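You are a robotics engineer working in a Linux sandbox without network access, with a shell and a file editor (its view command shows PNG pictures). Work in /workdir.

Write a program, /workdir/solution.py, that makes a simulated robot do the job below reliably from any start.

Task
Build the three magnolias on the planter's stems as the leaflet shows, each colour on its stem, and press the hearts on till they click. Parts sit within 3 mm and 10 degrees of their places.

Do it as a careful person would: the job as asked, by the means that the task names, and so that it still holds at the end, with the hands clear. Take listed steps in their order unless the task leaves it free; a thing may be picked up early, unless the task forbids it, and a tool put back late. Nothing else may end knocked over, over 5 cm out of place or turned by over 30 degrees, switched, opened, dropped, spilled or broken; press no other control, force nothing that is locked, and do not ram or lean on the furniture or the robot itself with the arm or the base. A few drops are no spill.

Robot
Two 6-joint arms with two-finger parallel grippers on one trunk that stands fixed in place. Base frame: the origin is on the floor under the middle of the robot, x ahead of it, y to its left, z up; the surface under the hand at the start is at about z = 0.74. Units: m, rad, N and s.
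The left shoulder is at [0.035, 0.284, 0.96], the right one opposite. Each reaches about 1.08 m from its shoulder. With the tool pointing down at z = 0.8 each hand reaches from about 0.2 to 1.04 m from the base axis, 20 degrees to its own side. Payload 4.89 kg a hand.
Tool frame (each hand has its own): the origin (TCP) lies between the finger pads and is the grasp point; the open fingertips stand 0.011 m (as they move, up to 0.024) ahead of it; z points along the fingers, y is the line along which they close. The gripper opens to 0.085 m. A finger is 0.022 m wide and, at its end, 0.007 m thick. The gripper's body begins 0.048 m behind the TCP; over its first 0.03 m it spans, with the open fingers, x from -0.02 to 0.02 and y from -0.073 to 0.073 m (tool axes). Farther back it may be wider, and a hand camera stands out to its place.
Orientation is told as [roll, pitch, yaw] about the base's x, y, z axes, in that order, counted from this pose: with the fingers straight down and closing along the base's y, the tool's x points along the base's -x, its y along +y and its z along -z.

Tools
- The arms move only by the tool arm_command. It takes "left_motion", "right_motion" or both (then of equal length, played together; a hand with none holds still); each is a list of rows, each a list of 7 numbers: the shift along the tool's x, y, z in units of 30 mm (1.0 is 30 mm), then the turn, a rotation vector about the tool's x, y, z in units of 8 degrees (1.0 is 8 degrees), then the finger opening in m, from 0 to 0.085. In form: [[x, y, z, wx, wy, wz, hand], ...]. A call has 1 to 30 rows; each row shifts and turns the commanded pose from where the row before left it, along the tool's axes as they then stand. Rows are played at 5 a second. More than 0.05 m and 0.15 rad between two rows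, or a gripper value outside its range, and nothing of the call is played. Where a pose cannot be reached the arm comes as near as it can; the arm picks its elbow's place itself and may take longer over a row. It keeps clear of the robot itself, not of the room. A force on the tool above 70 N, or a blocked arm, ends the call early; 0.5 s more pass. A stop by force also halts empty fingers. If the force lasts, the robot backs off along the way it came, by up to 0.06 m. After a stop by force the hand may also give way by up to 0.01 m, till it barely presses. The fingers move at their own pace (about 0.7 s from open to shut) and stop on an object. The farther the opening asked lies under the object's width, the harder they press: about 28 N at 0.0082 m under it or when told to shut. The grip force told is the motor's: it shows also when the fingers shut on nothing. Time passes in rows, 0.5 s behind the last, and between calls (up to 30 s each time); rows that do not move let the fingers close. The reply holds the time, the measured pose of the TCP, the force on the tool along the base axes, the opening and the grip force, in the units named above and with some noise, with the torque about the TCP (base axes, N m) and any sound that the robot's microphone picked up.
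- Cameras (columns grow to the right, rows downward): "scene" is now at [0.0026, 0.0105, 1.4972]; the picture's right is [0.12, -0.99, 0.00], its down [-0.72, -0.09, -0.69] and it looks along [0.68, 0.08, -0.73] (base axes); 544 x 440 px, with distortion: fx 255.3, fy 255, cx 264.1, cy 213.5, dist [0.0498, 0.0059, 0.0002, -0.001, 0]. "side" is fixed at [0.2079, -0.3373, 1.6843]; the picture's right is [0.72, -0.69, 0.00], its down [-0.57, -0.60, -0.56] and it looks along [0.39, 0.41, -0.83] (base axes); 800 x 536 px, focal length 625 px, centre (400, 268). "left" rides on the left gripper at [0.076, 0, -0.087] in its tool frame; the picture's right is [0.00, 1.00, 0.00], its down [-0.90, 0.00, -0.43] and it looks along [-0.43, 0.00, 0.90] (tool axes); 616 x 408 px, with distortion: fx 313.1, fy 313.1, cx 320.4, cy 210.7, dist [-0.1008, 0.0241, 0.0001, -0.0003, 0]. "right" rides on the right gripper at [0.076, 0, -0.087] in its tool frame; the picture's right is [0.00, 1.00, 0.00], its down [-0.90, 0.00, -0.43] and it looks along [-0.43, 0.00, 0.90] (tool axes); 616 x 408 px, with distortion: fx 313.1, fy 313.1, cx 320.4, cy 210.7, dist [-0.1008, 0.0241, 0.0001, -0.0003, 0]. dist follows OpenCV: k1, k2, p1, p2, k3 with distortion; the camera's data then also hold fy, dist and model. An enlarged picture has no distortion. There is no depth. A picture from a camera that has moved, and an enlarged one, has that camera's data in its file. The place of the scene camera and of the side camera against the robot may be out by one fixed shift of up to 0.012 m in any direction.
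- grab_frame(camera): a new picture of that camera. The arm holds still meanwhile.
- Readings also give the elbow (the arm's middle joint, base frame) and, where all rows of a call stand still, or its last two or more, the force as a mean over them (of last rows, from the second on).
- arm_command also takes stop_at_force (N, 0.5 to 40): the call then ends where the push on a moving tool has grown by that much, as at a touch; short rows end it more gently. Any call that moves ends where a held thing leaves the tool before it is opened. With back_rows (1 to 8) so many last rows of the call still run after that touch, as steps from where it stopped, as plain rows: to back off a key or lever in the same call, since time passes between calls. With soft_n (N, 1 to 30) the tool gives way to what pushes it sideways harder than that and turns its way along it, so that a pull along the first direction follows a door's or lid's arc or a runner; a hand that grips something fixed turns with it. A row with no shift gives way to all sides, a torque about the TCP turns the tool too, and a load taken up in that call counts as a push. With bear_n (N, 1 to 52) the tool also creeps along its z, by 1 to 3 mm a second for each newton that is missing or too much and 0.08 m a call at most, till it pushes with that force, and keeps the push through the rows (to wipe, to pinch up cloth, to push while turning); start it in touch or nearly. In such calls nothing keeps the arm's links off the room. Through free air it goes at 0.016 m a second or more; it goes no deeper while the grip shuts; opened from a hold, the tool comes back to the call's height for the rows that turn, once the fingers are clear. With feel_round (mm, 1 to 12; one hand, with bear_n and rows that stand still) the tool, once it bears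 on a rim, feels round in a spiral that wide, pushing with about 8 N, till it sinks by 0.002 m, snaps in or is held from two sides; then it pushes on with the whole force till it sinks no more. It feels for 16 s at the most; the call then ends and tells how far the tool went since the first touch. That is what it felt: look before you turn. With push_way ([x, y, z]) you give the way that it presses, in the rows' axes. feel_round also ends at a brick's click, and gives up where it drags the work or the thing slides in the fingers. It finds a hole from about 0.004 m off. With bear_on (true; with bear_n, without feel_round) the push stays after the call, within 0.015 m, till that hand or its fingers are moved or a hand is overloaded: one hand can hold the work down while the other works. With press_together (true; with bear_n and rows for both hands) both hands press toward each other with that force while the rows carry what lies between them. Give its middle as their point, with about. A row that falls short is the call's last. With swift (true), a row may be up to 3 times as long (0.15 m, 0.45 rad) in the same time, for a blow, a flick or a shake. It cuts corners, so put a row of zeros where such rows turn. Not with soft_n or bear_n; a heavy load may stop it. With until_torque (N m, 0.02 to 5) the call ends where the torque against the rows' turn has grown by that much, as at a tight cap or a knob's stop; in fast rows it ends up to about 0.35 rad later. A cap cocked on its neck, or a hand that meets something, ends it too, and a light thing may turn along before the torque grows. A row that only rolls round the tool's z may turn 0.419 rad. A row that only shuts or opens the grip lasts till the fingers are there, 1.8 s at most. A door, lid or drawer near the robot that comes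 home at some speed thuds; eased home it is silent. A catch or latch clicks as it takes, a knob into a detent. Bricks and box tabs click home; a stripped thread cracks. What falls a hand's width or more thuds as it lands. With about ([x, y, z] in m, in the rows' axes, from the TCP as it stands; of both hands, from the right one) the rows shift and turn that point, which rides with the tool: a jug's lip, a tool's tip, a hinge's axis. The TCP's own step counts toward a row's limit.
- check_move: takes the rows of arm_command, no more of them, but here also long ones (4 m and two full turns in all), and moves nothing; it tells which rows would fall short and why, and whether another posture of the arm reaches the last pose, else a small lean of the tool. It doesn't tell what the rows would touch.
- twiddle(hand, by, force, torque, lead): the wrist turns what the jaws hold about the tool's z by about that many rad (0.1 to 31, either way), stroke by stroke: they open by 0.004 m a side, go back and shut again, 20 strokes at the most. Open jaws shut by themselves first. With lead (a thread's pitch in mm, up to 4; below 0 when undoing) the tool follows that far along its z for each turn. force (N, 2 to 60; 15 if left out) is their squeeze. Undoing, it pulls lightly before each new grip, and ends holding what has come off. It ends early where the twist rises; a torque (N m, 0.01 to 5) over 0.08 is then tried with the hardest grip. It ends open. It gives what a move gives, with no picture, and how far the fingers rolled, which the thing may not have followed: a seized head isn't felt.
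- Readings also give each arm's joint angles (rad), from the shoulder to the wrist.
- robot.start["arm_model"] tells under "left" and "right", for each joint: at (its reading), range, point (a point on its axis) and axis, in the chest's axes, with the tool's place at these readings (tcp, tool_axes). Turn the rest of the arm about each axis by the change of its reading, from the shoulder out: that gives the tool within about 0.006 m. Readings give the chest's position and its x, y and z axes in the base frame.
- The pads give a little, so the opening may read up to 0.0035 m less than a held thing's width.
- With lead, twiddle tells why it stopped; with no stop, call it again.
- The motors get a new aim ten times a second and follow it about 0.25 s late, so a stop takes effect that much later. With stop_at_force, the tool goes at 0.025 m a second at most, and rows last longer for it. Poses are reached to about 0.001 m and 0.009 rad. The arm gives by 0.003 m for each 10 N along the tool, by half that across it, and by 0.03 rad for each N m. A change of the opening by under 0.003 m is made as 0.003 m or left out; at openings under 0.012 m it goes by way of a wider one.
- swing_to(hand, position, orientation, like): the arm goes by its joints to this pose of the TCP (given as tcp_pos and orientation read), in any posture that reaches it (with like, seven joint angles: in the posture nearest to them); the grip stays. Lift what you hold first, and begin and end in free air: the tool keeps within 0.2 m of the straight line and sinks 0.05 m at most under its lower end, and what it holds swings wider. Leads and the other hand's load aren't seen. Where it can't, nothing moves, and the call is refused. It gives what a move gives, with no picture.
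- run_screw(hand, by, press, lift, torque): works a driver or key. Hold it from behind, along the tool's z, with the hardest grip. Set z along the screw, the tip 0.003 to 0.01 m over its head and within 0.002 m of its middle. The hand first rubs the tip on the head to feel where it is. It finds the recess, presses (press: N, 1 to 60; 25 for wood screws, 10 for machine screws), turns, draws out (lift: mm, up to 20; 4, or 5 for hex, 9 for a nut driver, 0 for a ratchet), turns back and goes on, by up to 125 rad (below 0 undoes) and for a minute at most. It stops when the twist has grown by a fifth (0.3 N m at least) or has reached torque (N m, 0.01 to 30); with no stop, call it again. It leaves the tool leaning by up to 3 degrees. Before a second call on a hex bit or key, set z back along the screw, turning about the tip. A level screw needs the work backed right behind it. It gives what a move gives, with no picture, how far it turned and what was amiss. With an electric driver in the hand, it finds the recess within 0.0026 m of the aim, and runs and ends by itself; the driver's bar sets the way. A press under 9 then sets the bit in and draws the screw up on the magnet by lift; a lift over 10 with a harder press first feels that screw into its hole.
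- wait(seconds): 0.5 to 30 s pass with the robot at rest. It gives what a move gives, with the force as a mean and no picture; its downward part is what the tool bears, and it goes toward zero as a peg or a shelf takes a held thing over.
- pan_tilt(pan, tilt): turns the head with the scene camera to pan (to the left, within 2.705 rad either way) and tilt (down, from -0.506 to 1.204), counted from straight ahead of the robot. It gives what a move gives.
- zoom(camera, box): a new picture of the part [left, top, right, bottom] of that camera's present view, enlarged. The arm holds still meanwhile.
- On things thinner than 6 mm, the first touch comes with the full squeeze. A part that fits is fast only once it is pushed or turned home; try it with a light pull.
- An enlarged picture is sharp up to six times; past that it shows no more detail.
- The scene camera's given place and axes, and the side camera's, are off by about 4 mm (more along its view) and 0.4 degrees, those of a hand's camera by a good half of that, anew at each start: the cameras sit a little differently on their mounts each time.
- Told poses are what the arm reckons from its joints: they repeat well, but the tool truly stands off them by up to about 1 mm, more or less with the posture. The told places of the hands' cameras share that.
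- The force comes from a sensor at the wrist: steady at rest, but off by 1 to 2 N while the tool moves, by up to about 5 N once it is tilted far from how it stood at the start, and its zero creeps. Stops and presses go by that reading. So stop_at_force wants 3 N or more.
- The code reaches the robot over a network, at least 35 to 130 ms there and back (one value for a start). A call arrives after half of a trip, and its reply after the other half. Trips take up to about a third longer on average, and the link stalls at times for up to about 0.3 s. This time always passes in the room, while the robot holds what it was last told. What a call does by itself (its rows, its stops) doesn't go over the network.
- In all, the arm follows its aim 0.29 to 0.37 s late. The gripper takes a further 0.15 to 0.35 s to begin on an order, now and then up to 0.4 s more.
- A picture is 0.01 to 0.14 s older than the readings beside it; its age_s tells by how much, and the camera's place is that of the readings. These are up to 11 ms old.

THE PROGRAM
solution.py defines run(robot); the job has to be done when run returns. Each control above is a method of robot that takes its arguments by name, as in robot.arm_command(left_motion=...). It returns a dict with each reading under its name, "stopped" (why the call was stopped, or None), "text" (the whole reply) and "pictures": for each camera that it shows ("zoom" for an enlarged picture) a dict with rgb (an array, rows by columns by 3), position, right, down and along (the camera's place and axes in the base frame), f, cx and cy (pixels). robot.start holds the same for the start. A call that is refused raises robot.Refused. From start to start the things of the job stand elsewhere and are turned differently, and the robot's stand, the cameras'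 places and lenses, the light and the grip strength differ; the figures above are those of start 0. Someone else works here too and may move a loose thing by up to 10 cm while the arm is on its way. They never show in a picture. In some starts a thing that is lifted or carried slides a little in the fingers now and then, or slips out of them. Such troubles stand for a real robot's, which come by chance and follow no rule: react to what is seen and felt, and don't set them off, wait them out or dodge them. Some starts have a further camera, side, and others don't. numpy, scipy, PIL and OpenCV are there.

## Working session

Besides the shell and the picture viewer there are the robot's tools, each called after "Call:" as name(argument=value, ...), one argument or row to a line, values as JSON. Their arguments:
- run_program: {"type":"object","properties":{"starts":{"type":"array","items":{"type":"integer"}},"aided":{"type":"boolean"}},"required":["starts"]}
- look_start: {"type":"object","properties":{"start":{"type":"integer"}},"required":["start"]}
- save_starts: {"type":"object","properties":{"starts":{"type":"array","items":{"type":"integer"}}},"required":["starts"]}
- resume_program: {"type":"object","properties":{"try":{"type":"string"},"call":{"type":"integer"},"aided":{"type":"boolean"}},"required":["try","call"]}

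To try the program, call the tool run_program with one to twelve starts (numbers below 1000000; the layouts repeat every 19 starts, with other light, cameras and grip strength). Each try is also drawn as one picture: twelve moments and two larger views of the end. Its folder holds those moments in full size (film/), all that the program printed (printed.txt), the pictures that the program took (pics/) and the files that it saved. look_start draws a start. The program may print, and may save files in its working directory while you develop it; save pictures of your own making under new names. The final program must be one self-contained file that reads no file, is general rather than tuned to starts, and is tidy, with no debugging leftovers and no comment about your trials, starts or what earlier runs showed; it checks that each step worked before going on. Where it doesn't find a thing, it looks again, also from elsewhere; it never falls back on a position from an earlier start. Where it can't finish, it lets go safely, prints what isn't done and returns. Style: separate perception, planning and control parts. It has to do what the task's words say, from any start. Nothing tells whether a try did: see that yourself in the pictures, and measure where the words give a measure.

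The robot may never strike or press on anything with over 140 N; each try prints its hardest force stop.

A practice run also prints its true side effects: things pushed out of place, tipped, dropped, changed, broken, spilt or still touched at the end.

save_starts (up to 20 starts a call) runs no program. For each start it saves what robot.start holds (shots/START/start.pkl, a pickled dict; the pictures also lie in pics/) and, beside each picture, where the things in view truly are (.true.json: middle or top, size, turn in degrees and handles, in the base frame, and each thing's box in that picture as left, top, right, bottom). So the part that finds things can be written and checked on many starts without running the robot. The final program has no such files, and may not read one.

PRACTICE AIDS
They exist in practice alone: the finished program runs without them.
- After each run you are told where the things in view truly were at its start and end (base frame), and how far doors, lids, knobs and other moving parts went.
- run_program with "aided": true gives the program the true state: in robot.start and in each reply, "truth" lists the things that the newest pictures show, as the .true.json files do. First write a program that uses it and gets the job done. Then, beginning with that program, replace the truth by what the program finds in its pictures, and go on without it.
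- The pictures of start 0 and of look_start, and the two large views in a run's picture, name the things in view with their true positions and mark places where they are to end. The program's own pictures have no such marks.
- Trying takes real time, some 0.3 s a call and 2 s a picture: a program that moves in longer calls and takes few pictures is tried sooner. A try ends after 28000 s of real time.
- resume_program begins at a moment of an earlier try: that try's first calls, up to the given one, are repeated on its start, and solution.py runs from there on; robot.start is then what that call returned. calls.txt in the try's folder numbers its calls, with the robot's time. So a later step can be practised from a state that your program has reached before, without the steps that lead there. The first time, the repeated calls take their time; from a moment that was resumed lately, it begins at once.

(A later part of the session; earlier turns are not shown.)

```bash
cd /workdir && ls && wc -l src/* && cat mkdev.sh && cat harness.py
```

```text
_all.py
data.py
dev_montage.py
devlib.py
e1.py
e2.py
e3.py
e4.py
e5.py
e6.py
ev.py
geo.py
harness.py
inhand.py
judge.py
lg.py
lib.py
mk.sh
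mkdev.sh
pics
pm.py
replay.py
runs
shots
slides.py
solution.py
src
src_v1
start0
sub.py
t1.py
t10.py
t11.py
t12.py
t13.py
t14.py
t15.py
t16.py
t17.py
t2.py
t3.py
t4.py
t5.py
t6.py
t7.py
t8.py
t9.py
tr.py
v
   19 src/a_head.py
  102 src/b_kit.py
  119 src/c_geom.py
  327 src/d_see.py
  170 src/d_survey.py
   42 src/e0_body.py
   42 src/e_kin.py
  328 src/f_plan.py
  233 src/g_ctl.py
  372 src/h_job.py
 1754 total
#!/bin/sh
cd /workdir; python -c "import lib; open('solution.py','w').write(lib.SOURCE+open('harness.py').read())" && python -c "import solution"


# ---------------- development harness (not part of the final program) ----------------
import pickle, sys, traceback, time
_LOG = []
_real_run = run
def _note(*a):
    _LOG.append(dict(kind='note', text=' '.join(str(x) for x in a)))
class _Robot:
    def __init__(s, r):
        s._r = r; s.start = r.start; s.Refused = r.Refused
        _LOG.append(dict(kind='start', reply={k: v for k, v in r.start.items() if k != 'pictures'}))
    def __getattr__(s, name):
        def call(**kw):
            f = sys._getframe(1); stack = []
            while f and f.f_code.co_name != 'run':
                stack.append(f.f_code.co_name); f = f.f_back
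            r = getattr(s._r, name)(**kw)
            _LOG.append(dict(kind=name, stack=stack[::-1], kw=kw, cpu=time.process_time(), reply={k: v for k, v in r.items() if k != 'pictures'}))
            return r
        return call
def _spy(owner, name, show):
    get = (lambda: owner[name]) if isinstance(owner, dict) else (lambda: getattr(owner, name))
    f = get()
    def g(*a, **k):
        r = f(*a, **k)
        try: _LOG.append(dict(kind='spy', name=name, data=show(r, *a, **k)))
        except Exception as e: _note('spy failed', name, repr(e))
        return r
    owner.__setitem__(name, g) if isinstance(owner, dict) else setattr(owner, name, g)
def _before(owner, name, show):
    f = getattr(owner, name)
    def g(*a, **k):
        _LOG.append(dict(kind='spy', name=name, data=show(*a, **k)))
        return f(*a, **k)
    setattr(owner, name, g)
_pd = lambda p: dict(kind=p.kind.name, colour=p.colour, foot=p.foot.copy(), axes=p.axes.copy(), match=p.match)
_G = globals()
_spy(_G, 'locate_pin', lambda r, v, g, w: dict(place=r[0], edges=r[1], guess=g))
_spy(_G, 'locate_hub', lambda r, v, g, w: dict(place=r[0], edges=r[1], guess=g))
_spy(_G, 'meeting_point', lambda r, *a: dict(tip=r[0], miss=r[1]))
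_spy(_G, 'camera_error', lambda r, *a: dict(error=r[0], misfit=r[1]))
_spy(_G, 'grasp', lambda r, *a: dict(foot=r.foot, axes=r.axes))
_spy(Job, 'look_at', lambda r, s, arm, part, like: dict(ok=r, **_pd(part)))
_spy(Job, 'take_stock', lambda r, s, p: dict(planter=astuple(s.scene.planter), leaflet=s.scene.leaflet and astuple(s.scene.leaflet), parts=[_pd(q) for q in s.scene.parts]))
_before(Job, 'carry_out', lambda s, part, m: dict(arm=m.arm, stem=m.stem and m.stem.index, to=m.foot, pick=m.grip.pose_for(part.foot, part.axes, s.arms[m.arm].reach), put=m.grip.pose_for(m.foot, m.axes, s.arms[m.arm].reach), **_pd(part)))
_before(Job, 'recover', lambda s, m: dict(text=str(m)))
def run(robot):
    try:
        _real_run(_Robot(robot))
    except Exception:
        print(traceback.format_exc()[-900:])
    finally:
        pickle.dump(_LOG, open('log.pkl', 'wb'))
```

```bash
cd /workdir && cat src/a_head* src/b_kit* src/c_geom*
```

```text
"""Build three magnolias on the planter's stems, as the leaflet shows.

The file has five parts: the kit's data, geometry, perception, planning and control; the job
at the end puts them together. Lengths are in metres, angles in radians, places in the base frame.
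"""
from copy import copy
from dataclasses import astuple, dataclass, field, replace
from functools import partial

import cv2
import numpy as np
from scipy import ndimage
from scipy.spatial import ConvexHull
from scipy.spatial.transform import Rotation

MM = 0.001
DEG = np.pi / 180
UP = np.array([0.0, 0.0, 1.0])



# ======================================================================================
# The kit, and the plan on its leaflet
# ======================================================================================
# A part's frame has its origin in the middle of the part's foot, z along the bore and x along a
# petal. The planter's frame has x along the row of stems, from the short one to the medium one.

TABLE = 0.74
PLANTER_SIZE = np.array([0.32, 0.08, 0.052])
GRASS_SIZE = np.array([0.308, 0.068, 0.051])
LEAFLET_WIDTH, LEAFLET_HEIGHT, LEAFLET_DEPTH, LEAFLET_LEAN = 0.42, 0.265, 0.195, 27 * DEG
PIN_LENGTH, PIN_RADIUS = 44 * MM, 2.55 * MM
HUB_HEIGHT, HUB_RADIUS, BORE_RADIUS = 12 * MM, 7.6 * MM, 2.9 * MM
CUP_HEIGHT = 11.5 * MM


@dataclass(frozen=True)
class Kind:
    """One of the four sorts of parts."""
    name: str
    seat: float             # height of its foot over the stem's collar
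    radius: float
    height: float
    finger_height: float    # how high over its foot the fingertips hold it
    opening: float          # how far the fingers stand open around it
    petals: int = 0
    petal: tuple = ()       # half width, skew, bluntness, rise and curl of a petal
    turns: tuple = (0, 0, 0)    # its turn against the planter on each stem, in degrees


LEAF = Kind("leaf trio", 0.0, 58.6 * MM, 12 * MM, 4.7 * MM, 21 * MM,
            3, (18.4 * MM, 0.95, 0.83, 6 * MM, 1), (30, 90, 150))
LARGE = Kind("large petal ring", 12 * MM, 53.2 * MM, 23 * MM, 5.5 * MM, 21 * MM,
             6, (20 * MM, 1.26, 0.52, 20 * MM, 2), (0, 10, 20))
SMALL = Kind("small petal ring", 24 * MM, 39.4 * MM, 29 * MM, 6.8 * MM, 20 * MM,
             5, (16 * MM, 1.3, 0.52, 26 * MM, 3), (30.5, 39.5, 48.5))
HEART = Kind("heart", 36 * MM, 8.1 * MM, 22 * MM, 5 * MM, 24 * MM)
STEPS = (LEAF, LARGE, SMALL, HEART)


@dataclass(frozen=True)
class Stem:
    index: int
    colour: str
    along: float            # its place along the planter
    collar: float           # height of its collar

    @property
    def top(self):
        return self.collar + PIN_LENGTH


STEMS = (Stem(0, "pink", -0.125, TABLE + 0.10),
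         Stem(1, "white", 0.0, TABLE + 0.17),
         Stem(2, "yellow", 0.125, TABLE + 0.13))


@dataclass(eq=False)
class Part:
    """A part as it was seen last."""
    kind: Kind
    colour: str
    foot: np.ndarray
    axes: np.ndarray
    match: float = 1.0      # how well the picture fitted it

    @property
    def upright(self):
        return self.axes[2, 2] > 0.7

    @property
    def upside_down(self):
        return self.axes[2, 2] < -0.7

    @property
    def lying(self):
        return not (self.upright or self.upside_down)

    @property
    def middle(self):
        return self.foot + self.axes[:, 2] * self.kind.height / 2

    @property
    def turn(self):
        """Heading of a petal; for a part that lies on its side, of its top."""
        pointer = self.axes[:, 2 if self.lying else 0]
        return np.arctan2(pointer[1], pointer[0])


@dataclass(frozen=True)
class Site:
    """Where something stands on the table, and how it is turned."""
    x: float
    y: float
    turn: float

    def point(self, local):
        return np.asarray(local) @ turn_about_z(self.turn).T + (self.x, self.y, TABLE)

    def local(self, points):
        return (np.asarray(points) - (self.x, self.y, TABLE)) @ turn_about_z(self.turn)
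# ======================================================================================
# Geometry
# ======================================================================================
# A tool pose is six numbers: the TCP, a lean (a level rotation vector) and a yaw. The yaw is not
# wrapped, so that poses can be interpolated without crossing the wrist's stop.

FINGERS_DOWN = np.diag([-1.0, 1.0, -1.0])


def heading(angle):
    return np.array([np.cos(angle), np.sin(angle), 0.0])


def wrap(angle, period=2 * np.pi):
    return (angle + period / 2) % period - period / 2


def unit(vector):
    return vector / np.linalg.norm(vector, axis=-1, keepdims=True)


def spacing(a, b):
    """Level distance between two places."""
    return float(np.hypot(a[0] - b[0], a[1] - b[1]))


def turn_about_z(angle):
    return Rotation.from_rotvec(np.multiply.outer(angle, UP)).as_matrix()


def swing(start, end):
    """The least rotation that turns one direction into another."""
    return Rotation.align_vectors([end], [start])[0].as_matrix()


def tool_axes(pose):
    """The tool's axes, as the columns of a matrix, for one pose or for many."""
    pose = np.asarray(pose)
    lean = np.stack([pose[..., 3], pose[..., 4], 0 * pose[..., 3]], -1)
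    return Rotation.from_rotvec(lean).as_matrix() @ turn_about_z(pose[..., 5]) @ FINGERS_DOWN


def pose_of(tcp, axes, near_yaw):
    """The pose with these tool axes whose yaw lies nearest to near_yaw."""
    hinge = np.cross(-UP, axes[:, 2])
    lean = hinge / np.sinc(np.arccos(np.clip(-axes[2, 2], -1, 1)) / np.pi)
    level = Rotation.from_rotvec(-lean).as_matrix() @ axes @ FINGERS_DOWN
    return np.r_[tcp, lean[:2], near_yaw + wrap(np.arctan2(level[1, 0], level[0, 0]) - near_yaw)]


def pose_at(point, yaw, pitch=0.0, in_tool=(0, 0, 0), roll=0.0):
    """The pose that brings the tool's point in_tool to point.

    A negative pitch points the fingers along the yaw's heading; the camera then lies behind them.
    """
    lean = pitch * heading(yaw + np.pi / 2) + roll * heading(yaw)
    pose = np.r_[point, lean[:2], yaw]
    pose[:3] -= tool_axes(pose) @ np.asarray(in_tool)
    return pose


def shifted(pose, shift):
    return np.r_[pose[:3] + shift, pose[3:]]


def between(waypoints, step, turn):
    """Poses along straight legs through the waypoints, at most step and turn apart."""
    poses = []
    for a, b in zip(waypoints[:-1], waypoints[1:]):
        change = b - a
        turned = np.linalg.norm(change[3:5]) + abs(change[5])
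        count = int(np.ceil(max(np.linalg.norm(change[:3]) / step, turned / turn, 1)))
        poses.extend(a + change * k / count for k in range(1, count + 1))
    return np.array(poses)


class View:
    """A picture together with its camera."""

    def __init__(self, picture, correction=(0, 0, 0)):
        self.rgb = picture["rgb"]
        self.position = np.asarray(picture["position"], float) + correction
        self.axes = np.array([picture["right"], picture["down"], picture["along"]], float)
        self.focal = np.array([picture["f"], picture.get("fy") or picture["f"]])
        self.centre = np.array([picture["cx"], picture["cy"]])
        distortion = picture.get("dist")
        self.distortion = np.zeros(5) if distortion is None else np.asarray(distortion, float)
        self.size = np.array(self.rgb.shape[1::-1])

    def project(self, points):
        """Pixels (column, row) of points; those that the lens cannot see land far outside."""
        local = (np.asarray(points) - self.position) @ self.axes.T
        flat = local[..., :2] / np.maximum(local[..., 2:], 1e-3)
        x, y = np.clip(flat[..., 0], -2, 2), np.clip(flat[..., 1], -2, 2)
        k1, k2, p1, p2, k3 = self.distortion
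        r2 = x * x + y * y
        radial = 1 + r2 * (k1 + r2 * (k2 + r2 * k3))
        bent = np.stack([x * radial + 2 * p1 * x * y + p2 * (r2 + 2 * x * x),
                         y * radial + p1 * (r2 + 2 * y * y) + 2 * p2 * x * y], -1)
        return bent * self.focal + self.centre

    def ray(self, pixel):
        flat = cv2.undistortPoints(((np.asarray(pixel, float) - self.centre) / self.focal).reshape(1, 1, 2),
                                   np.eye(3), self.distortion).ravel()
        return unit(np.r_[flat, 1.0] @ self.axes)

    def on_level(self, pixel, height):
        """The point at this height that the pixel shows."""
        ray = self.ray(pixel)
        return self.position + ray * (height - self.position[2]) / ray[2]

    def inside(self, pixels, margin=0):
        return np.all((pixels >= margin) & (pixels <= self.size - 1 - margin), axis=-1)

    def scale_at(self, point):
        """Pixels per metre at the point's distance."""
        return self.focal[0] / ((np.asarray(point) - self.position) @ self.axes[2])
```

```bash
cd /workdir && cat src/h_job*
```

```text
# ======================================================================================
# The job
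# ======================================================================================

LOOK_DISTANCE = 0.07
SURVEY_HEIGHT = TABLE + 0.36
REST = {"left": (0.45, 0.57), "right": (0.45, -0.57)}
SURVEY = (("right", (0.52, -0.18), 0), ("right", (0.79, -0.18), 0), ("left", (0.52, 0.52), 0),
          ("left", (0.79, 0.52), 0), ("left", (0.79, 0.18), 0), ("left", (0.52, 0.18), 0))
WIDER_SURVEY = (("right", (0.75, -0.45), 0), ("right", (0.5, -0.4), -60), ("right", (0.72, -0.02), 90),
                ("left", (0.86, 0.3), -90), ("left", (0.66, 0.75), 0), ("left", (0.42, 0.15), 0))
MOVES_PER_PART = 14
TURN_TOLERANCE = 4 * DEG


@dataclass
class Load:
    """A part in a hand, or about to be taken."""
    arm: Arm
    part: Part
    grip: Grip


class Job:
    def __init__(self, robot):
        self.arms = {name: Arm(robot, name) for name in ("left", "right")}
        self.resting = set()
        self.scene = self.planner = None
        self.load = None
        self.counted = 0        # how many parts the last survey accounted for
        self.mishaps = 0

    # ---- getting about

    def go(self, arm, goal, opening=None, without=None):
        """Brings a hand to a pose by a free way, with the other arm out of it."""
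        for other in self.arms.values():
            if other is not arm:
                self.rest(other)
        self.move_alone(arm, goal, opening, without)
        self.resting.discard(arm)

    def move_alone(self, arm, goal, opening=None, without=None):
        way = [arm.aim, goal]
        if self.scene:
            load, without = (self.load.grip.spheres(), self.load.part) if self.load else (None, without)
            widest = np.clip(max(arm.gap, opening or 0), 0.015, WIDE_OPEN)
            way = self.planner.route(arm.name, arm.aim, goal, widest, load, without)
            if way is None:
                raise Mishap(f"there is no free way for the {arm.name} arm")
        arm.travel(way[1:], opening)

    def rest(self, arm):
        if arm not in self.resting:
            self.move_alone(arm, np.array([*REST[arm.name], SURVEY_HEIGHT, 0, 0, 0]))
            self.resting.add(arm)

    def go_to_look(self, arm, pose, without=None):
        """Opens the hand wide only on arrival, unless there is room for it all the way."""
        try:
            self.go(arm, pose, WIDE_OPEN, without)
        except Mishap:
            if arm.reply["stopped"]:
                raise
            self.go(arm, pose, None, without)
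            arm.set_fingers(WIDE_OPEN)

    # ---- looking

    def survey(self, stations):
        """Pictures of the table from high above, each with the arm that took it."""
        shots = []
        for name, (x, y), yaw in stations:
            arm = self.arms[name]
            self.go_to_look(arm, np.array([x, y, SURVEY_HEIGHT, 0, 0, yaw * DEG]))
            shots.append((arm, tool_axes(arm.pose), arm.shot()))
        return shots

    def take_stock(self, pictures):
        """Makes the scene anew from pictures. False if they do not show the planter."""
        built = self.scene.built if self.scene else set()
        planter = find_planter(pictures, self.scene.planter if built else None)
        if planter is None:
            return False
        scene = Scene(planter, find_leaflet(pictures, planter), built=built)
        pictures = [scene.mask_fixtures(picture) for picture in pictures]
        seen = merged([part for picture in pictures for part in find_parts(picture)])
        for kind in STEPS:
            scene.parts += [part for part in seen if part.kind is kind][:len(STEMS)]
        scene.map_table(pictures)
        self.scene = scene
        self.planner = Planner(scene, {name: arm.reach for name, arm in self.arms.items()})
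        return True

    def look_round(self):
        """Surveys the table, from more places if something is missing."""
        shots = self.survey(SURVEY)
        if not self.take_stock([shot[2] for shot in shots]) or self.scene.count < len(ALL_BUILT):
            shots += self.survey(WIDER_SURVEY)
            if not self.take_stock([shot[2] for shot in shots]):
                raise Mishap("the planter is not to be seen")
        self.counted = self.scene.count
        return shots

    def look_at(self, arm, part, like):
        """Looks at a loose part from close by and notes where it is. False if it has moved."""
        before = copy(part)
        for distance in (LOOK_DISTANCE, 0.22):
            poses = self.planner.look_poses(arm.name, part.middle, distance, like, without=part)
            if poses is None:
                continue
            self.go_to_look(arm, poses[0])
            others = [other for other in self.scene.parts if other is not part]
            found = [seen for seen in find_parts(self.scene.mask_fixtures(arm.shot()), (part.kind,))
                     if seen.colour == part.colour and all(spacing(seen.middle, o.middle) > 0.015 for o in others)]
            if found:
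                seen = min(found, key=lambda seen: spacing(seen.middle, part.middle))
                break
        else:
            self.scene.parts.remove(part)
            raise Mishap(f"the {part.kind.name} is not where it was")
        near = distance == LOOK_DISTANCE and spacing(seen.middle, before.middle) < 0.015
        if near and part.kind is HEART:
            seen = fit_heart(Picture(arm.close_up(seen.middle, 3.0), []), seen.middle)
        elif near:
            seen.foot = locate_hub(arm.close_up(seen.foot + UP * HUB_HEIGHT), seen.foot + UP * HUB_HEIGHT,
                                   4 * MM)[0] - UP * HUB_HEIGHT
        period = 2 * np.pi / max(part.kind.petals, 1)
        turned = wrap(seen.turn - before.turn, period) if seen.lying or part.kind.petals else 0.0
        same_stance = abs(seen.axes[2, 2] - before.axes[2, 2]) < 0.5
        part.foot, part.axes = seen.foot, turn_about_z(turned) @ part.axes if same_stance else seen.axes
        return near and same_stance and abs(turned) < 12 * DEG

    def calibrate(self, arm):
        """Measures how the hand's camera really sits, by looking at one hub from several sides."""
        def stations(ring):
            bearing = arm.reach.bearing(ring.foot)
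            return np.array([pose_at(ring.foot + UP * HUB_HEIGHT, bearing + turn * DEG, 0, (0, shift, LOOK_DISTANCE))
                             for turn, shift in ((-70, 0), (70, -0.03), (70, 0.03))])

        def suits(ring):
            return Obstacles(self.scene).clearance(arm.reach, stations(ring), WIDE_OPEN).min() > 0.015

        for _ in range(4):
            rings = [part for part in self.scene.parts if part.kind in (LEAF, LARGE) and suits(part)]
            if not rings:
                return
            ring = min(rings, key=lambda part: (part.colour == "white", spacing(part.foot, self.scene.seat(LEAF, STEMS[1]))))
            try:
                if not self.look_at(arm, ring, stations(ring)[0]):
                    continue
                views, places, tools = [], [], []
                for pose in stations(ring):
                    self.go_to_look(arm, pose)
                    views.append(arm.close_up(ring.foot + UP * HUB_HEIGHT))
                    places.append(locate_hub(views[-1], ring.foot + UP * HUB_HEIGHT, 11 * MM)[0])
                    tools.append(tool_axes(arm.pose))
            except Mishap as mishap:
                self.recover(mishap)
                continue
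            error, misfit = camera_error(views, places, tools)
            if misfit < 0.4 * MM and np.linalg.norm(error) < 0.012:
                arm.camera_error = arm.camera_error + error
                return

    def measure_pin(self, arm, stem, like):
        """Finds the tip of a stem's pin from two close looks, and corrects the planter's site by it."""
        for within in (5 * MM, 12 * MM):
            guess = self.scene.seat(LEAF, stem) + UP * PIN_LENGTH
            poses = self.planner.look_poses(arm.name, guess, LOOK_DISTANCE, like, (-0.025, 0.025), stem)
            if poses is None:
                break
            views = []
            for pose in poses:
                self.go_to_look(arm, pose)
                views.append(arm.close_up(guess))
            stack = HUB_HEIGHT * sum(on is stem for _, on in self.scene.built)
            places, edges = zip(*(locate_tip(view, guess, stack, within) for view in views))
            tip, miss = meeting_point(views, places)
            if miss < 0.3 * MM and abs(tip[2] - stem.top) < 2.5 * MM and min(edges) > 1.2:
                planter, shift = self.scene.planter, (tip + np.mean(places, 0)) / 2 - guess
                self.scene.planter = replace(planter, x=planter.x + shift[0], y=planter.y + shift[1])
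                return
        self.look_round()
        raise Mishap(f"the pin of the {stem.colour} flower's stem was not made out")

    def inspect(self, arm, kind, stem):
        """Looks at a stem. Returns how far the part on it is turned from its place; None if it is not on."""
        foot = self.scene.seat(kind, stem)
        poses = self.planner.look_poses(arm.name, np.r_[foot[:2], stem.top], LOOK_DISTANCE, arm.aim, without=stem)
        if poses is not None:
            self.go_to_look(arm, poses[0])
        if kind is HEART:
            return 0.0 if shows_heart(arm.shot(), foot) else None
        view = arm.close_up(foot + UP * HUB_HEIGHT, 1.8)
        turn, distinct = mounted_turn(view, kind, foot)
        if distinct < 0.8 and spacing(locate_hub(view, foot + UP * HUB_HEIGHT, 7 * MM)[0], foot) > 2.5 * MM:
            return None
        return wrap(turn - self.scene.turn_on(kind, stem), 2 * np.pi / kind.petals)

    # ---- handling

    def carry_out(self, part, move):
        """Makes a move, unless a last look shows that it has to be planned again."""
        arm, grip, stem = self.arms[move.arm], move.grip, move.stem
        if stem:
            self.measure_pin(arm, stem, grip.pose_for(move.foot, move.axes, arm.reach))
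        if not self.look_at(arm, part, grip.pose_for(part.foot, part.axes, arm.reach)):
            return
        self.go(arm, shifted(grip.pose_for(part.foot, part.axes, arm.reach), UP * PICK_LIFT), grip.opening, part)
        self.load = Load(arm, part, grip)
        self.load.grip = grasp(arm, part, grip)
        if stem:
            self.mount(move)
        else:
            self.put_down(move)

    def carry_to(self, foot, axes):
        arm, grip = self.load.arm, self.load.grip
        if arm.holds_something:
            self.go(arm, grip.pose_for(foot, axes, arm.reach))
        if not arm.holds_something:
            raise Mishap(f"the {grip.kind.name} has left the fingers")

    def put_down(self, move):
        arm, part, grip = self.load.arm, self.load.part, self.load.grip
        self.carry_to(move.foot + UP * PICK_LIFT, move.axes)
        set_down(arm, grip, move.foot[2])
        part.foot, part.axes, self.load = move.foot, move.axes, None

    def mount(self, move):
        """Brings the held part to its seat on a stem, lets go, and sees that it sits as it should."""
        arm, part, grip, stem = self.load.arm, self.load.part, self.load.grip, move.stem
        tip = np.r_[self.scene.seat(part.kind, stem)[:2], stem.top]
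        try:
            self.carry_to(tip + UP * STEM_LIFT, move.axes)
            lower_part(arm, grip, stem.top + 4 * MM, stem.top + 4 * MM, TOUCH)
            arm.trim(grip.foot, tip)
            if part.kind is not HEART:
                thread(arm, grip, stem)
            seat_and_let_go(arm, grip, stem)
            seated = True
        except Mishap:
            if arm.holds_something or spacing(arm.pose, tip) > 0.04:
                raise
            let_go(arm, grip, max(stem.top + 0.07 - arm.aim[2], 0.01))
            seated = False
        self.load = None
        self.scene.parts.remove(part)
        self.settle(arm, move, seated)

    def settle(self, arm, move, seated):
        """Looks at a part on its stem, and takes it again while it is loose or turned wrongly."""
        kind, stem = move.grip.kind, move.stem
        self.scene.built.add((kind, stem))
        for _ in range(5):
            error = self.inspect(arm, kind, stem)
            if error is None:
                self.scene.built.remove((kind, stem))
                raise Mishap(f"the {kind.name} is not on its stem")
            if seated and abs(error) < TURN_TOLERANCE:
                return
            stroke = np.clip(error, -20 * DEG, 20 * DEG)
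            foot = self.scene.seat(kind, stem) + UP * (6 * MM if kind is HEART else 0)
            pose = move.grip.pose_for(foot, turn_about_z(stroke / 2) @ move.axes, arm.reach)
            self.go(arm, shifted(pose, UP * (stem.top - foot[2] + STEM_LIFT)), move.grip.opening, stem)
            seated = reseat(arm, move.grip, stem, foot, -stroke)

    def recover(self, mishap):
        """After a mishap: sets down what a hand still holds, and looks for whatever is not accounted for."""
        print(f"Trying again: {mishap}.")
        for _ in range(4):
            if self.load:
                self.unload()
        if self.load:
            raise Mishap(f"there is nowhere to put the {self.load.part.kind.name}")
        self.mishaps += 1
        if self.mishaps % 3 == 0 or self.scene.count < self.counted:
            self.look_round()

    def unload(self):
        arm, part, grip = self.load.arm, self.load.part, self.load.grip
        if not arm.holds_something and arm.opening == 0:
            self.scene.parts.remove(part)
            arm.set_fingers(grip.opening)
        on_pins = [stem.top + 0.06 - arm.aim[2] for stem in STEMS if spacing(arm.aim, self.scene.seat(LEAF, stem)) < 0.03]
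        arm.rise(max([0.02, *on_pins]))
        if arm.opening > 0:
            self.load = None
        elif move := self.planner.put_away(arm.name, part, grip):
            try:
                self.put_down(move)
            except Mishap:
                self.scene.usable &= np.linalg.norm(CELLS - move.foot[:2], axis=2) > 0.06

    def part_for(self, kind, stem):
        """The loose part that is to go on a stem next; the table is searched if none is known."""
        for searched in (False, True):
            parts = [part for part in self.scene.parts
                     if part.kind is kind and (kind in (LEAF, HEART) or part.colour == stem.colour)]
            if parts:
                return min(parts, key=lambda part: (-round(part.axes[2, 2]), spacing(part.foot, self.scene.seat(kind, stem))))
            if not searched:
                self.look_round()
        return None

    def build(self, kind, stem):
        """Gets one part onto its stem. False if that cannot be done."""
        self.mishaps = 0
        for _ in range(MOVES_PER_PART):
            try:
                part = self.part_for(kind, stem)
                move = part and self.planner.next_move(part, stem)
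                if move is None:
                    return False
                self.carry_out(part, move)
            except Mishap as mishap:
                self.recover(mishap)
            if (kind, stem) in self.scene.built:
                return True
        return False

    def clear_round_planter(self):
        """Moves aside the parts that the flowers would be in the way of later."""
        for _ in range(8):
            part = next((p for p in self.scene.parts if p.kind is not LEAF and self.planner.is_hemmed_in(p)), None)
            move = part and self.planner.move_aside(part)
            if move is None:
                return
            try:
                self.carry_out(part, move)
            except Mishap as mishap:
                self.recover(mishap)

    def do(self):
        shots = self.look_round()
        for arm in self.arms.values():
            self.calibrate(arm)
        for arm, tool, picture in shots:
            picture.view.position += tool @ arm.camera_error
        self.scene.planter = fit_planter([shot[2] for shot in shots], astuple(self.scene.planter))[0]
        self.clear_round_planter()
        stems = STEMS
        for kind in STEPS:
            stems = [stem for stem in stems if self.build(kind, stem)]

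    def finish(self):
        """Lets go, takes the hands away and tells what is not done."""
        if self.load:
            self.load.arm.lower(TABLE + 0.02, TABLE + 0.04)
            let_go(self.load.arm, self.load.grip, PICK_LIFT)
            self.load = None
        for arm in self.arms.values():
            try:
                self.rest(arm)
            except Mishap as mishap:
                print(f"The {arm.name} arm stays where it is: {mishap}.")
        built = self.scene.built if self.scene else ()
        missing = [f"{kind.name} of the {stem.colour} flower" for kind in STEPS for stem in STEMS
                   if (kind, stem) not in built]
        print("Not done: " + ", ".join(missing) + "." if missing else "All three magnolias are built.")


def run(robot):
    job = Job(robot)
    try:
        job.do()
    except (Mishap, robot.Refused) as trouble:
        print(f"Giving up: {trouble}.")
    job.finish()
```

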